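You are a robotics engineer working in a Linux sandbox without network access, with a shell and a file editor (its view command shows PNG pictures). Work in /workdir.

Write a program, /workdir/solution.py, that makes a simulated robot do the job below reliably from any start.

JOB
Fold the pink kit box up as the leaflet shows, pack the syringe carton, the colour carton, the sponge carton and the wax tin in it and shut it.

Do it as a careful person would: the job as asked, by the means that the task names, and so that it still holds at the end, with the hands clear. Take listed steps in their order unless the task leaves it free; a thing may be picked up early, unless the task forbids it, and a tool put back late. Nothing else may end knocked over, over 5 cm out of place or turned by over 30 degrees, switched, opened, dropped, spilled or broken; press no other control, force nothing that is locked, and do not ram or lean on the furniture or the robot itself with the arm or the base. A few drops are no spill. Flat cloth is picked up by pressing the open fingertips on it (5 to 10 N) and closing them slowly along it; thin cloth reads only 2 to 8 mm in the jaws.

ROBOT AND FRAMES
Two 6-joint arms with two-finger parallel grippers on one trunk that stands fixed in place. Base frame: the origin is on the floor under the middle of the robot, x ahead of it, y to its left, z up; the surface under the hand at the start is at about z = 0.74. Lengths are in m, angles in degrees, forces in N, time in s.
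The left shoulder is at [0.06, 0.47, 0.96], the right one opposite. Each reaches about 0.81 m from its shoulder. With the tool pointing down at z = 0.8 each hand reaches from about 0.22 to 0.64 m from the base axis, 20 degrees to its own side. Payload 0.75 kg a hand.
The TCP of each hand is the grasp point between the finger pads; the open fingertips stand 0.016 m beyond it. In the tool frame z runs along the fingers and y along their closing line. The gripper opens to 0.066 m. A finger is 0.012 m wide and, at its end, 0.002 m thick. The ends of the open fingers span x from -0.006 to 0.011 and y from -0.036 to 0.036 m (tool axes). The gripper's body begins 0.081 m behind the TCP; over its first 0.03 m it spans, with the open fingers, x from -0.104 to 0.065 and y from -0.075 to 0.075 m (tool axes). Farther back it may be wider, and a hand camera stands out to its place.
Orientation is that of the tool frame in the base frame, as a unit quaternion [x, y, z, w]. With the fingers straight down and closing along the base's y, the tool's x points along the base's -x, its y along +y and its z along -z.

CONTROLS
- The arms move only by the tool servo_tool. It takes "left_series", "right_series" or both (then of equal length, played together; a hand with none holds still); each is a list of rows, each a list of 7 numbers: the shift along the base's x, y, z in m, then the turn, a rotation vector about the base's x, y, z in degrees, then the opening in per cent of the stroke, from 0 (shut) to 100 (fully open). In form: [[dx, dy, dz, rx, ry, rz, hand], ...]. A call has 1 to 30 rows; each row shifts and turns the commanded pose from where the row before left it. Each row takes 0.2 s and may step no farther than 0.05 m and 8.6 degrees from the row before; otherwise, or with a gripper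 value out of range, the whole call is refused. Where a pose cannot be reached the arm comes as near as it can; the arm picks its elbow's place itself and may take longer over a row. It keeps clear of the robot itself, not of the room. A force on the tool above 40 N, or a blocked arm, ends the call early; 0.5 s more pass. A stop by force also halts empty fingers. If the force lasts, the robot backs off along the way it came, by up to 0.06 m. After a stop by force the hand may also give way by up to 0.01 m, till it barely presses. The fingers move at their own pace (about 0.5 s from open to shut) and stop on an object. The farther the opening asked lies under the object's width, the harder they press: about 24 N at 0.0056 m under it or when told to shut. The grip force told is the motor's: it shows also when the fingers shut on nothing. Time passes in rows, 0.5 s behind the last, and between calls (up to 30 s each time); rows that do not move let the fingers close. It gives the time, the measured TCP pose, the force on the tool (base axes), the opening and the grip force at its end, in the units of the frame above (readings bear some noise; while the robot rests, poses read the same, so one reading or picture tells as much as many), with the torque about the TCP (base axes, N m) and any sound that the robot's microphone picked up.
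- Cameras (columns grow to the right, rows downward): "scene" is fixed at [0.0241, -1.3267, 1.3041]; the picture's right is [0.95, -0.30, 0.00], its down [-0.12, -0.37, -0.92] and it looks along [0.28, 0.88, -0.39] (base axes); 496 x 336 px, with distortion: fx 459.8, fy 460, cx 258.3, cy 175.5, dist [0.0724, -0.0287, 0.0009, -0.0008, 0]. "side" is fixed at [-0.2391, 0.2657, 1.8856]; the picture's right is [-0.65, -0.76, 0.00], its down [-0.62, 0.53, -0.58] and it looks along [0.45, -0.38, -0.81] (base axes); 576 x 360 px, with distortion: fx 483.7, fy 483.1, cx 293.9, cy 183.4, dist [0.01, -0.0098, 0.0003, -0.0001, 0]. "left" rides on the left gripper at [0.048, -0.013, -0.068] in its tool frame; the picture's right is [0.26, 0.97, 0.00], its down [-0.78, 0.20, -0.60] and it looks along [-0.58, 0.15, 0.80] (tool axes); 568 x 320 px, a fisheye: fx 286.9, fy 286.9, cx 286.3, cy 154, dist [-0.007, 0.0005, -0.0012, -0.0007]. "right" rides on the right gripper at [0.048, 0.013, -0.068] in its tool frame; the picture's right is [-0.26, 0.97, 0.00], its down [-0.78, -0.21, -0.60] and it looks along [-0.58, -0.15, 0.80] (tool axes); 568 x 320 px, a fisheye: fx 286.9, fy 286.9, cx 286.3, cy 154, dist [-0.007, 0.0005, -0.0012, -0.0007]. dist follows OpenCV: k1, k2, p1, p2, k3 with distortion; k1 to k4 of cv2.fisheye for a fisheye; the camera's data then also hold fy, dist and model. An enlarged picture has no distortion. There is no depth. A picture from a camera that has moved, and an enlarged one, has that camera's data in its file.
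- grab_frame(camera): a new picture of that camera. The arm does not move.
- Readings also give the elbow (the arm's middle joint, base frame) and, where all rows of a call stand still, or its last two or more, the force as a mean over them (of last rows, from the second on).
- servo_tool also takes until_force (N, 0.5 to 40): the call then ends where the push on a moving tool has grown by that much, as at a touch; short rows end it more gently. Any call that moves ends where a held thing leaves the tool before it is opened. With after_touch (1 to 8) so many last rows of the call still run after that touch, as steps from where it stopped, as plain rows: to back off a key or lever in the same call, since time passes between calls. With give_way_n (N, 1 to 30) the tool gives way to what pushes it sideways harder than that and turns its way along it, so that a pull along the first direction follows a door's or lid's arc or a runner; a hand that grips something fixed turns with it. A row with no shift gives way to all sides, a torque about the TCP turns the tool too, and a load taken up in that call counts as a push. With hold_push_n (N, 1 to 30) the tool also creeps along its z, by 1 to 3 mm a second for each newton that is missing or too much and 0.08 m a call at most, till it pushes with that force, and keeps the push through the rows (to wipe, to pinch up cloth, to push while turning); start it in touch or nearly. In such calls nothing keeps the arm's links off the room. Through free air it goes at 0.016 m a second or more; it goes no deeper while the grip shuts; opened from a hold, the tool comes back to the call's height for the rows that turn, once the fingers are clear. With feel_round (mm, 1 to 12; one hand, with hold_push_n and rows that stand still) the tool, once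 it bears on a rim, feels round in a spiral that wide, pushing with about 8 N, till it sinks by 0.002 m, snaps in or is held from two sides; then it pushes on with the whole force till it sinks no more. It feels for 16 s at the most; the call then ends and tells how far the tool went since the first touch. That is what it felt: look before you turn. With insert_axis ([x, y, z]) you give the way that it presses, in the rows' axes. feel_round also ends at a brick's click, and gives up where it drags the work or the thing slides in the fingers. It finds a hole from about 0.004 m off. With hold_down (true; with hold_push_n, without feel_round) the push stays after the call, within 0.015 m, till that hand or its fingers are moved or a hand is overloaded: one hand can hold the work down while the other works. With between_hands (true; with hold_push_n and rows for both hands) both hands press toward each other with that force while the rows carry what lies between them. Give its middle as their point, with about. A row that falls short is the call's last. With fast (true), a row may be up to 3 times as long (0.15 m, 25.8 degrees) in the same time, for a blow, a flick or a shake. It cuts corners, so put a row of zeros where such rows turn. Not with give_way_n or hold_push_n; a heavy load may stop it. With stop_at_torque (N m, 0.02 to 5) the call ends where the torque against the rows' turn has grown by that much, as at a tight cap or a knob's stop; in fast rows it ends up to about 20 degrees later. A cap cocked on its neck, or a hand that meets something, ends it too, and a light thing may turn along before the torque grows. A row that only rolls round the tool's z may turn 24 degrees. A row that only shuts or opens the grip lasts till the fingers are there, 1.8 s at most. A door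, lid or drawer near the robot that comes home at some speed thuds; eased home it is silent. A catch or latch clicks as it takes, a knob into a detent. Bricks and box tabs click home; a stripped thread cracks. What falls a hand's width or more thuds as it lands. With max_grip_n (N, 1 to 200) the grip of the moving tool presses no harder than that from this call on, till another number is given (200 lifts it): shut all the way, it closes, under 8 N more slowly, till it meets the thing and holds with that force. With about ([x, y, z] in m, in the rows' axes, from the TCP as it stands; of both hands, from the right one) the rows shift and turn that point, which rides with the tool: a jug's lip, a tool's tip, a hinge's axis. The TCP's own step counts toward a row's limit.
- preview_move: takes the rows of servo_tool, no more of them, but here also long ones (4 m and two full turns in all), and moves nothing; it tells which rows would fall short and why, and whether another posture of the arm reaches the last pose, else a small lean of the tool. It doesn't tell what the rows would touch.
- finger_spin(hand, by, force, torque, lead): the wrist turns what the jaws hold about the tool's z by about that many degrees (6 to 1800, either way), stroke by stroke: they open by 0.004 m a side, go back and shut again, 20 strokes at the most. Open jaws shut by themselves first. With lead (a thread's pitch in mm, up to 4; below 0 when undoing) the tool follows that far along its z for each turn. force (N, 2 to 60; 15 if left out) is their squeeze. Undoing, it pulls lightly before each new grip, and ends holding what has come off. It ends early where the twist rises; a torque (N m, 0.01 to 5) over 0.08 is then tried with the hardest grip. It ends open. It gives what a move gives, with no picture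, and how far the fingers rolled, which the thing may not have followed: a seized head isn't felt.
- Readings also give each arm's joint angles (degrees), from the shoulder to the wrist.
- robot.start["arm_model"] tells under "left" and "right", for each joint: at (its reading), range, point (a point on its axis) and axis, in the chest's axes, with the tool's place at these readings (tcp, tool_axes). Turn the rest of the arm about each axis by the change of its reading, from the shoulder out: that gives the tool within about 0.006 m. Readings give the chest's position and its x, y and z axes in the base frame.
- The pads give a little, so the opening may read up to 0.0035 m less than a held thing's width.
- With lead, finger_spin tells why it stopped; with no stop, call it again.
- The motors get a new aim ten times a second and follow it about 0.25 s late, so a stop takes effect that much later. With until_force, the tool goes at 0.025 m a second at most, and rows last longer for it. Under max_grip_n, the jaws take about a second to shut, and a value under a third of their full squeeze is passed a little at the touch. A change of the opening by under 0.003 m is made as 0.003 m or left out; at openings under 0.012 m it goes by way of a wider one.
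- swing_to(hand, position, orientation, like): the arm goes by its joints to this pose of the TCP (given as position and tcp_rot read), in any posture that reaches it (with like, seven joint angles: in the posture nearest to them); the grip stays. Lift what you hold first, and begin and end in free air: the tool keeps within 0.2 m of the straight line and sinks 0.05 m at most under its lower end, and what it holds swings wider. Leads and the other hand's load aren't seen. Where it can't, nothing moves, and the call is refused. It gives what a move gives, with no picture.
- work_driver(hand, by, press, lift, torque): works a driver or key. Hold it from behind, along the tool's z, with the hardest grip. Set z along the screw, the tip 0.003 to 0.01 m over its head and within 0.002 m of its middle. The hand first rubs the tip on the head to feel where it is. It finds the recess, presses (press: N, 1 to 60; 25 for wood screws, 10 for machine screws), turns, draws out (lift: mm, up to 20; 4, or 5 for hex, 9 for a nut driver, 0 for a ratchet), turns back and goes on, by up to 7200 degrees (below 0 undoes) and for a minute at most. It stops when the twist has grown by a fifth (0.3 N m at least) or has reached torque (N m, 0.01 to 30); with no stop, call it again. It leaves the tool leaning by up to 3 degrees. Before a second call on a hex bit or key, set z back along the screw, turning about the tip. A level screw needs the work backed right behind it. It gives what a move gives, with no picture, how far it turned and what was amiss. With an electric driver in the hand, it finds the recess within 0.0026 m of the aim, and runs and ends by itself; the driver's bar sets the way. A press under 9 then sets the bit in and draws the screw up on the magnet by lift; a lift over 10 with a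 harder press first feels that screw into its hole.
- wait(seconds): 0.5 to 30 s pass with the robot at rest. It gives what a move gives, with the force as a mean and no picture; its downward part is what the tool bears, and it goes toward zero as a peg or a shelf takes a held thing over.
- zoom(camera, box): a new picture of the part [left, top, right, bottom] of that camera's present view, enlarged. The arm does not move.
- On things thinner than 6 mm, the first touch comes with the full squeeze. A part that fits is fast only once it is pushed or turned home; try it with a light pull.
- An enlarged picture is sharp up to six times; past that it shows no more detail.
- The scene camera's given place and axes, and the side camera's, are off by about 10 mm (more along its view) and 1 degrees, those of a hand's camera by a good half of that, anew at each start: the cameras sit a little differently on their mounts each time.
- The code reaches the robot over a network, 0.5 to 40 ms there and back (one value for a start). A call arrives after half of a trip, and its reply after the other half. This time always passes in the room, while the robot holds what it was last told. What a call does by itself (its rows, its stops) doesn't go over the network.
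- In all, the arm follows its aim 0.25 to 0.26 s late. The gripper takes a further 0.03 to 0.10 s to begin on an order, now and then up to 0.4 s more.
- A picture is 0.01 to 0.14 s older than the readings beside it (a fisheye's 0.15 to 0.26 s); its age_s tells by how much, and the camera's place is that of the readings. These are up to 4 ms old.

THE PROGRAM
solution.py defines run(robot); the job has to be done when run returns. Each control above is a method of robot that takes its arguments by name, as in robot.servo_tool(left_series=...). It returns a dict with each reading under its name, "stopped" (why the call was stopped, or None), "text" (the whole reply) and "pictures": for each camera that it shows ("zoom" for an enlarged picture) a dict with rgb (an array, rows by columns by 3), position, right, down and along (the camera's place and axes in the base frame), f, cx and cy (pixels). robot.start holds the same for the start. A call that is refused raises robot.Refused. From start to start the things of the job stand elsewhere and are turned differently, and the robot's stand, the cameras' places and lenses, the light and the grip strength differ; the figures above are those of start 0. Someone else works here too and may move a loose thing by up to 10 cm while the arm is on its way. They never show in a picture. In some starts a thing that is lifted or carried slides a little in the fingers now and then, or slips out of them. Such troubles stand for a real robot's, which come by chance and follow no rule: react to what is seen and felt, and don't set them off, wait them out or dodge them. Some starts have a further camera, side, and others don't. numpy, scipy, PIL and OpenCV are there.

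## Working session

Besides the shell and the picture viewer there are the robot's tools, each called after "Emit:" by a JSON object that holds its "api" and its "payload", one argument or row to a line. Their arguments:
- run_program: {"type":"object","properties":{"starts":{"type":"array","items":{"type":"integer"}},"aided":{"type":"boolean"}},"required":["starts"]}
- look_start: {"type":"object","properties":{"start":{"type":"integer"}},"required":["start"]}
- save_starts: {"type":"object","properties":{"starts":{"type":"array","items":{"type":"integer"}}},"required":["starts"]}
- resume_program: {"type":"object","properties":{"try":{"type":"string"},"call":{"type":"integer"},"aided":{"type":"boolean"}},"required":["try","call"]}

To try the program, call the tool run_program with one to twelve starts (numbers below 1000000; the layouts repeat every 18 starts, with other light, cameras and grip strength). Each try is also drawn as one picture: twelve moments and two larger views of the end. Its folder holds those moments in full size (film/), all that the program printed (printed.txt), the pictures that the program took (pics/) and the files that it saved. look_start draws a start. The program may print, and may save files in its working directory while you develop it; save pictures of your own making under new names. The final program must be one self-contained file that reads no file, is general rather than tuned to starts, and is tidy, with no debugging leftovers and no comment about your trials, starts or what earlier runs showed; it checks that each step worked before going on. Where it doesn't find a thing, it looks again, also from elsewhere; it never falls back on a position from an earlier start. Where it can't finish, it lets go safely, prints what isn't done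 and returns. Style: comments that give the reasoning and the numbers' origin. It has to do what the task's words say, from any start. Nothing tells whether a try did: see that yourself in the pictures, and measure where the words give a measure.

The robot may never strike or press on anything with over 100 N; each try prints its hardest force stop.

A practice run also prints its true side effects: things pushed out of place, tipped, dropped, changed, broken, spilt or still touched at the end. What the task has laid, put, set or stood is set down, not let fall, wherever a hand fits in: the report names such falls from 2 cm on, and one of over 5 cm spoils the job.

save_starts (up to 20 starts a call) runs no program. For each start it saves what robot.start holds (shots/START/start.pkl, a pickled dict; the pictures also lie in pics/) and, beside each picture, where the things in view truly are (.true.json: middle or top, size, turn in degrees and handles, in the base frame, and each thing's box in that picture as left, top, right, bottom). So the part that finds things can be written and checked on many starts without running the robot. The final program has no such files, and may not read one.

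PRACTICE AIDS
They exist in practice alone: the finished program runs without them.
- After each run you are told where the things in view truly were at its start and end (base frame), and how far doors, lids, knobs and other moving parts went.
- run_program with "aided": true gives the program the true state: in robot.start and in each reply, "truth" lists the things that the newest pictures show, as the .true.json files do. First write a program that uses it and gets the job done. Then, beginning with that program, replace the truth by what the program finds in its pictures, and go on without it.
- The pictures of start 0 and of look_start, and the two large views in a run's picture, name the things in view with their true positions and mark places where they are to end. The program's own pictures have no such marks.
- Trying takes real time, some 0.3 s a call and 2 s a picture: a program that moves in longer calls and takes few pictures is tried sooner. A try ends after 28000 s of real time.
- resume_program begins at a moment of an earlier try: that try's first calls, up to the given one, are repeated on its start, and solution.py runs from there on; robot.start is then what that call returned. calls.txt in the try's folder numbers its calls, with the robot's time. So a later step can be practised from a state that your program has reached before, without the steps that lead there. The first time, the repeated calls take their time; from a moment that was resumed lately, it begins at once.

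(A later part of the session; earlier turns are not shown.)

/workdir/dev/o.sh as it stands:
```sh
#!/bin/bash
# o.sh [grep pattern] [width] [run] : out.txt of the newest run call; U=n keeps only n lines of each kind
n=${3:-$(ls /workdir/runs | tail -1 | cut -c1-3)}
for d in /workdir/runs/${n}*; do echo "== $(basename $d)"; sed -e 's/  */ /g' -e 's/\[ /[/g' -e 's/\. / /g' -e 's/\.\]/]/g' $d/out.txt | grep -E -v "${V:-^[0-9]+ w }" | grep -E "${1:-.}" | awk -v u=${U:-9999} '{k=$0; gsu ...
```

Emit:
{"api": "run_program", "payload": {
  "starts": [36,61,64,65],
  "aided": true
}}

```text
start 36: the program ran to its end; ended at 2882 s after 1106 calls; force stops 0; side effects: none; picture: runs/089_start36/film.png
truly, at the start (base frame, m): pink kit box middle [0.414, -0.265, 0.741], turned 159.0 degrees; syringe carton middle [0.275, 0.139, 0.749], turned 4.0 degrees; pink kit box inside top [0.413, -0.266, 0.743], turned 159.0 degrees; colour carton middle [0.263, -0.035, 0.749], turned 113.0 degrees; sponge carton middle [0.529, -0.023, 0.749], turned -40.0 degrees; wax tin middle [0.409, -0.023, 0.749], turned 118.0 degrees; pink kit box back wall middle [0.378, -0.359, 0.741], turned to -0.0 degrees (shut 90.0, open 0.0); pink kit box right back ear middle [0.271, -0.317, 0.741], turned to 0.0 degrees (shut 90.0, open 0.0); pink kit box right side middle [0.306, -0.224, 0.741], turned to 0.0 degrees (shut 90.0, open 0.0); pink kit box lid middle [0.344, -0.447, 0.741], turned to 0.0 degrees (shut 90.0, open 0.0); pink kit box right lid wing middle [0.245, -0.413, 0.741], turned to 0.0 degrees (shut 90.0, open 0.0); pink kit box right front ear middle [0.343, -0.128, 0.741], turned to -0.0 degrees (shut 90.0, open 0.0); pink kit box left back ear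 middle [0.486, -0.399, 0.741], turned to 0.0 degrees (shut 90.0, open 0.0); pink kit box left side middle [0.521, -0.306, 0.741], turned to 0.0 degrees (shut 90.0, open 0.0); pink kit box front wall middle [0.45, -0.171, 0.741], turned to -0.0 degrees (shut 90.0, open 0.0); pink kit box left lid wing middle [0.441, -0.488, 0.741], turned to 0.0 degrees (shut 90.0, open 0.0)
truly, at the end (base frame, m): pink kit box middle [0.371, 0.037, 0.741], turned -176.0 degrees; syringe carton middle [0.375, -0.013, 0.752], turned 3.0 degrees; pink kit box inside top [0.371, 0.035, 0.743], turned -176.0 degrees; colour carton middle [0.371, 0.054, 0.752], turned 94.0 degrees; sponge carton middle [0.422, 0.051, 0.752], turned -87.0 degrees; wax tin middle [0.325, 0.044, 0.752], turned -12.0 degrees; pink kit box wall top middle [0.367, 0.11, 0.789], turned to 88.3 degrees (shut 90.0, open 0.0); pink kit box right front ear middle [0.304, 0.106, 0.765], turned to 89.6 degrees (shut 90.0, open 0.0); pink kit box front wall middle [0.366, 0.113, 0.765], turned to 89.4 degrees (shut 90.0, open 0.0); pink kit box lid flap middle [0.367, 0.102, 0.772], turned to 87.7 degrees (shut 90.0, open 0.0); pink kit box inner wall middle [0.367, 0.106, 0.766], turned to 90.9 degrees (shut 90.0, open 0.0); pink kit box left front ear middle [0.429, 0.114, 0.765], turned to 89.6 degrees (shut 90.0, open 0.0); pink kit box lid middle [0.372, 0.029, 0.79], turned to 91.7 degrees (shut 90.0, open 0.0); pink kit box right lid wing middle [0.286, 0.027, 0.772], turned to 92.6 degrees (shut 90.0, open 0.0); pink kit box right side middle [0.28, 0.031, 0.765], turned to 90.0 degrees (shut 90.0, open 0.0); pink kit box left lid wing middle [0.457, 0.038, 0.772], turned to 93.1 degrees (shut 90.0, open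 0.0)
truly, parts that move: pink kit box back wall turns from 90 (shut) to 0 (open) degrees: -0 at the start, -0.9 to 90.6 on the way, 87.2 at the end; pink kit box right back ear turns from 90 (shut) to 0 (open) degrees: 0 at the start, -21.5 to 152.7 on the way, 89.4 at the end; pink kit box right side turns from 90 (shut) to 0 (open) degrees: 0 at the start, 0 to 145.2 on the way, 90 at the end; pink kit box lid turns from 90 (shut) to 0 (open) degrees: 0 at the start, -1.1 to 91.9 on the way, 91.7 at the end; pink kit box right lid wing turns from 90 (shut) to 0 (open) degrees: 0 at the start, 0 to 154.7 on the way, 92.6 at the end; pink kit box right front ear turns from 90 (shut) to 0 (open) degrees: -0 at the start, -21.2 to 158.7 on the way, 89.6 at the end; pink kit box left back ear turns from 90 (shut) to 0 (open) degrees: 0 at the start, -21.5 to 156.5 on the way, 89.4 at the end; pink kit box left side turns from 90 (shut) to 0 (open) degrees: 0 at the start, 0 to 143.7 on the way, 90 at the end

start 61: the program ran to its end; ended at 2889 s after 1072 calls; force stops 0; side effects: none; picture: runs/089_start61/film.png
truly, at the start (base frame, m): pink kit box middle [0.453, -0.033, 0.741], turned 180.0 degrees; syringe carton middle [0.672, 0.168, 0.749], turned -37.0 degrees; pink kit box inside top [0.453, -0.035, 0.743], turned 180.0 degrees; colour carton middle [0.555, 0.218, 0.749], turned 170.0 degrees; sponge carton middle [0.391, 0.209, 0.749], turned -117.0 degrees; wax tin middle [0.622, 0.294, 0.749], turned -87.0 degrees; pink kit box right side middle [0.337, -0.032, 0.741], turned to 0.0 degrees (shut 90.0, open 0.0); pink kit box right back ear middle [0.337, -0.132, 0.741], turned to 0.0 degrees (shut 90.0, open 0.0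); pink kit box right front ear middle [0.338, 0.07, 0.741], turned to -0.0 degrees (shut 90.0, open 0.0); pink kit box right lid wing middle [0.346, -0.231, 0.741], turned to 0.0 degrees (shut 90.0, open 0.0); pink kit box back wall middle [0.452, -0.133, 0.741], turned to -0.0 degrees (shut 90.0, open 0.0); pink kit box inner wall middle [0.454, 0.12, 0.741], turned to 0.0 degrees (shut 90.0, open 0.0); pink kit box front wall middle [0.453, 0.067, 0.741], turned to -0.0 degrees (shut 90.0, open 0.0); pink kit box wall top middle [0.453, 0.094, 0.741], turned to -0.0 degrees (shut 90.0, open 0.0); pink kit box lid middle [0.451, -0.228, 0.741], turned to 0.0 degrees (shut 90.0, open 0.0); pink kit box left front ear middle [0.568, 0.069, 0.741], turned to -0.0 degrees (shut 90.0, open 0.0)
truly, at the end (base frame, m): pink kit box middle [0.385, 0.058, 0.741], turned 180.0 degrees; syringe carton middle [0.392, 0.007, 0.752], turned 0.0 degrees; pink kit box inside top [0.385, 0.057, 0.743], turned 180.0 degrees; colour carton middle [0.388, 0.076, 0.752], turned 90.0 degrees; sponge carton middle [0.44, 0.071, 0.752], turned 89.0 degrees; wax tin middle [0.339, 0.074, 0.752], turned -74.0 degrees; pink kit box wall top middle [0.385, 0.132, 0.789], turned to 87.5 degrees (shut 90.0, open 0.0); pink kit box right front ear middle [0.323, 0.132, 0.765], turned to 89.6 degrees (shut 90.0, open 0.0); pink kit box front wall middle [0.385, 0.135, 0.765], turned to 89.4 degrees (shut 90.0, open 0.0); pink kit box inner wall middle [0.385, 0.128, 0.766], turned to 91.6 degrees (shut 90.0, open 0.0); pink kit box lid flap middle [0.385, 0.124, 0.769], turned to 87.0 degrees (shut 90.0, open 0.0); pink kit box left front ear middle [0.447, 0.132, 0.765], turned to 89.6 degrees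 (shut 90.0, open 0.0); pink kit box right lid wing middle [0.3, 0.054, 0.771], turned to 96.3 degrees (shut 90.0, open 0.0); pink kit box right side middle [0.294, 0.058, 0.765], turned to 90.4 degrees (shut 90.0, open 0.0); pink kit box lid middle [0.385, 0.051, 0.789], turned to 92.6 degrees (shut 90.0, open 0.0); pink kit box left lid wing middle [0.471, 0.054, 0.771], turned to 93.8 degrees (shut 90.0, open 0.0)
truly, parts that move: pink kit box right side turns from 90 (shut) to 0 (open) degrees: 0 at the start, 0 to 146.8 on the way, 90.4 at the end; pink kit box right back ear turns from 90 (shut) to 0 (open) degrees: 0 at the start, -25.6 to 152.9 on the way, 89.4 at the end; pink kit box right front ear turns from 90 (shut) to 0 (open) degrees: -0 at the start, -25.1 to 144.1 on the way, 89.6 at the end; pink kit box right lid wing turns from 90 (shut) to 0 (open) degrees: 0 at the start, 0 to 161.4 on the way, 96.3 at the end; pink kit box back wall turns from 90 (shut) to 0 (open) degrees: -0 at the start, -0.8 to 90.6 on the way, 87.3 at the end; pink kit box inner wall turns from 90 (shut) to 0 (open) degrees: 0 at the start, -0.1 to 137.3 on the way, 91.6 at the end; pink kit box front wall turns from 90 (shut) to 0 (open) degrees: -0 at the start, -0.1 to 90.9 on the way, 89.4 at the end; pink kit box wall top turns from 90 (shut) to 0 (open) degrees: -0 at the start, -0 to 89.5 on the way, 87.5 at the end

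start 64: the program ran to its end; ended at 3540 s after 1271 calls; force stops 0; side effects: none; picture: runs/089_start64/film.png
truly, at the start (base frame, m): pink kit box middle [0.48, -0.154, 0.741], turned -169.0 degrees; syringe carton middle [0.641, 0.11, 0.749], turned -83.0 degrees; pink kit box inside top [0.481, -0.156, 0.743], turned -169.0 degrees; colour carton middle [0.576, 0.259, 0.749], turned -137.0 degrees; sponge carton middle [0.545, 0.142, 0.749], turned -162.0 degrees; wax tin middle [0.449, 0.133, 0.749], turned 1.0 degrees; pink kit box right front ear middle [0.348, -0.076, 0.741], turned to -0.0 degrees (shut 90.0, open 0.0); pink kit box right side middle [0.367, -0.176, 0.741], turned to 0.0 degrees (shut 90.0, open 0.0); pink kit box front wall middle [0.461, -0.056, 0.741], turned to -0.0 degrees (shut 90.0, open 0.0); pink kit box wall top middle [0.456, -0.03, 0.741], turned to -0.0 degrees (shut 90.0, open 0.0); pink kit box inner wall middle [0.451, -0.004, 0.741], turned to 0.0 degrees (shut 90.0, open 0.0); pink kit box right back ear middle [0.386, -0.274, 0.741], turned to 0.0 degrees (shut 90.0, open 0.0); pink kit box back wall middle [0.499, -0.253, 0.741], turned to -0.0 degrees (shut 90.0, open 0.0); pink kit box left front ear middle [0.574, -0.032, 0.741], turned to -0.0 degrees (shut 90.0, open 0.0); pink kit box left side middle [0.593, -0.133, 0.741], turned to 0.0 degrees (shut 90.0, open 0.0); pink kit box right lid wing middle [0.415, -0.369, 0.741], turned to 0.0 degrees (shut 90.0, open 0.0)
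truly, at the end (base frame, m): pink kit box middle [0.439, 0.094, 0.741], turned -176.0 degrees; syringe carton middle [0.443, 0.046, 0.752], turned -177.0 degrees; pink kit box inside top [0.439, 0.093, 0.743], turned -176.0 degrees; colour carton middle [0.438, 0.113, 0.752], turned 94.0 degrees; sponge carton middle [0.49, 0.106, 0.752], turned -86.0 degrees; wax tin middle [0.382, 0.105, 0.752], turned -114.0 degrees; pink kit box right front ear middle [0.372, 0.164, 0.765], turned to 89.6 degrees (shut 90.0, open 0.0); pink kit box wall top middle [0.434, 0.168, 0.789], turned to 87.7 degrees (shut 90.0, open 0.0); pink kit box front wall middle [0.434, 0.171, 0.765], turned to 89.4 degrees (shut 90.0, open 0.0); pink kit box lid flap middle [0.435, 0.16, 0.77], turned to 87.0 degrees (shut 90.0, open 0.0); pink kit box inner wall middle [0.435, 0.164, 0.766], turned to 91.4 degrees (shut 90.0, open 0.0); pink kit box right lid wing middle [0.353, 0.085, 0.771], turned to 91.4 degrees (shut 90.0, open 0.0); pink kit box right side middle [0.348, 0.089, 0.765], turned to 89.8 degrees (shut 90.0, open 0.0); pink kit box left front ear middle [0.497, 0.172, 0.765], turned to 89.6 degrees (shut 90.0, open 0.0); pink kit box lid middle [0.439, 0.087, 0.789], turned to 92.5 degrees (shut 90.0, open 0.0); pink kit box left lid wing middle [0.526, 0.096, 0.771], turned to 91.4 degrees (shut 90.0, open 0.0)
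truly, parts that move: pink kit box right front ear turns from 90 (shut) to 0 (open) degrees: -0 at the start, -23.3 to 153.7 on the way, 89.6 at the end; pink kit box right side turns from 90 (shut) to 0 (open) degrees: 0 at the start, 0 to 144.4 on the way, 89.8 at the end; pink kit box front wall turns from 90 (shut) to 0 (open) degrees: -0 at the start, -0.1 to 92.3 on the way, 89.4 at the end; pink kit box wall top turns from 90 (shut) to 0 (open) degrees: -0 at the start, -0 to 89.6 on the way, 87.7 at the end; pink kit box inner wall turns from 90 (shut) to 0 (open) degrees: 0 at the start, 0 to 136.8 on the way, 91.4 at the end; pink kit box right back ear turns from 90 (shut) to 0 (open) degrees: 0 at the start, -23.3 to 160.1 on the way, 89.4 at the end; pink kit box back wall turns from 90 (shut) to 0 (open) degrees: -0 at the start, -0.8 to 90.6 on the way, 87.3 at the end; pink kit box left front ear turns from 90 (shut) to 0 (open) degrees: -0 at the start, -12.5 to 148.5 on the way, 89.6 at the end

start 65: the program ran to its end; ended at 3453 s after 1371 calls; force stops 0; side effects: none; picture: runs/089_start65/film.png
truly, at the start (base frame, m): pink kit box middle [0.423, -0.326, 0.741], turned -170.0 degrees; syringe carton middle [0.595, -0.037, 0.749], turned 103.0 degrees; pink kit box inside top [0.423, -0.328, 0.743], turned -170.0 degrees; colour carton middle [0.301, 0.006, 0.749], turned 42.0 degrees; sponge carton middle [0.461, 0.106, 0.749], turned -52.0 degrees; wax tin middle [0.418, -0.091, 0.749], turned -168.0 degrees; pink kit box back wall middle [0.44, -0.425, 0.741], turned to -0.0 degrees (shut 90.0, open 0.0); pink kit box right back ear middle [0.327, -0.444, 0.741], turned to 0.0 degrees (shut 90.0,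 open 0.0); pink kit box lid middle [0.457, -0.518, 0.741], turned to 0.0 degrees (shut 90.0, open 0.0); pink kit box right side middle [0.309, -0.346, 0.741], turned to 0.0 degrees (shut 90.0, open 0.0); pink kit box right lid wing middle [0.354, -0.54, 0.741], turned to 0.0 degrees (shut 90.0, open 0.0); pink kit box left back ear middle [0.553, -0.404, 0.741], turned to 0.0 degrees (shut 90.0, open 0.0); pink kit box left side middle [0.536, -0.306, 0.741], turned to 0.0 degrees (shut 90.0, open 0.0); pink kit box left lid wing middle [0.561, -0.503, 0.741], turned to 0.0 degrees (shut 90.0, open 0.0); pink kit box front wall middle [0.405, -0.227, 0.741], turned to -0.0 degrees (shut 90.0, open 0.0); pink kit box inner wall middle [0.396, -0.175, 0.741], turned to 0.0 degrees (shut 90.0, open 0.0)
truly, at the end (base frame, m): pink kit box middle [0.365, 0.044, 0.742], turned -176.0 degrees; syringe carton middle [0.37, -0.004, 0.752], turned -176.0 degrees; pink kit box inside top [0.365, 0.043, 0.743], turned -176.0 degrees; colour carton middle [0.276, 0.229, 0.749], turned 90.0 degrees; sponge carton middle [0.361, 0.264, 0.749], turned 180.0 degrees; wax tin middle [0.632, 0.253, 0.749], turned -137.0 degrees; pink kit box lid flap middle [0.383, -0.231, 0.758], turned to 60.8 degrees (shut 90.0, open 0.0); pink kit box wall top middle [0.36, 0.118, 0.789], turned to 87.7 degrees (shut 90.0, open 0.0); pink kit box right front ear middle [0.298, 0.114, 0.765], turned to 89.6 degrees (shut 90.0, open 0.0); pink kit box front wall middle [0.359, 0.121, 0.765], turned to 89.4 degrees (shut 90.0, open 0.0); pink kit box inner wall middle [0.36, 0.114, 0.766], turned to 91.4 degrees (shut 90.0, open 0.0); pink kit box right lid wing middle [0.292, -0.159, 0.759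], turned to 92.3 degrees (shut 90.0, open 0.0); pink kit box left front ear middle [0.422, 0.122, 0.765], turned to 89.6 degrees (shut 90.0, open 0.0); pink kit box lid middle [0.378, -0.15, 0.741], turned to -0.0 degrees (shut 90.0, open 0.0); pink kit box left lid wing middle [0.463, -0.148, 0.759], turned to 96.2 degrees (shut 90.0, open 0.0); pink kit box right side middle [0.273, 0.038, 0.765], turned to 90.4 degrees (shut 90.0, open 0.0)
truly, parts that move: pink kit box back wall turns from 90 (shut) to 0 (open) degrees: -0 at the start, -0.8 to 0.9 on the way, -0 at the end; pink kit box right back ear turns from 90 (shut) to 0 (open) degrees: 0 at the start, -26.2 to 155.4 on the way, 92.5 at the end; pink kit box lid turns from 90 (shut) to 0 (open) degrees: 0 at the start, -0.1 to 1.7 on the way, -0 at the end; pink kit box right side turns from 90 (shut) to 0 (open) degrees: 0 at the start, 0 to 146.9 on the way, 90.4 at the end; pink kit box right lid wing turns from 90 (shut) to 0 (open) degrees: 0 at the start, 0 to 154.1 on the way, 92.3 at the end; pink kit box left back ear turns from 90 (shut) to 0 (open) degrees: 0 at the start, -25.2 to 153.8 on the way, 91.5 at the end; pink kit box left side turns from 90 (shut) to 0 (open) degrees: 0 at the start, 0 to 146.6 on the way, 90.4 at the end; pink kit box left lid wing turns from 90 (shut) to 0 (open) degrees: 0 at the start, 0 to 159.6 on the way, 96.2 at the end
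clear the table: the colour carton was not found
pack: the colour carton was not found
pack: the colour carton was not found
pack: the colour carton was not found
pack: the colour carton was not found
```

```bash
cd /workdir/dev; U=2 ./o.sh 'TROUBLE|EXC|FINAL|LOST|False|rake|passed|END' 200
```

```text
== 089_start36
1105 END t=2878 cpu=87
1106 FINAL fw=89 wt=88 iw=91 bw=87 lid=92 flap=88 fs=90 ffe=90 fbe=93 fw=93 ns=90 nfe=90 nbe=89 nw=93
== 089_start61
1071 END t=2885 cpu=73
1072 FINAL fw=89 wt=88 iw=92 bw=87 lid=93 flap=87 fs=90 ffe=90 fbe=91 fw=94 ns=90 nfe=90 nbe=89 nw=96
== 089_start64
1270 END t=3536 cpu=96
1271 FINAL fw=89 wt=88 iw=91 bw=87 lid=92 flap=87 fs=90 ffe=90 fbe=92 fw=92 ns=90 nfe=90 nbe=89 nw=91
== 089_start65
150 TROUBLE Trouble('the colour carton was not found') find<stow<make_way<clear_the_table<attempt
1119 TROUBLE Trouble('the colour carton was not found') find<pack<attempt
1203 TROUBLE Trouble('the colour carton was not found') find<pack<attempt
1371 EXC Traceback (most recent call last):
```

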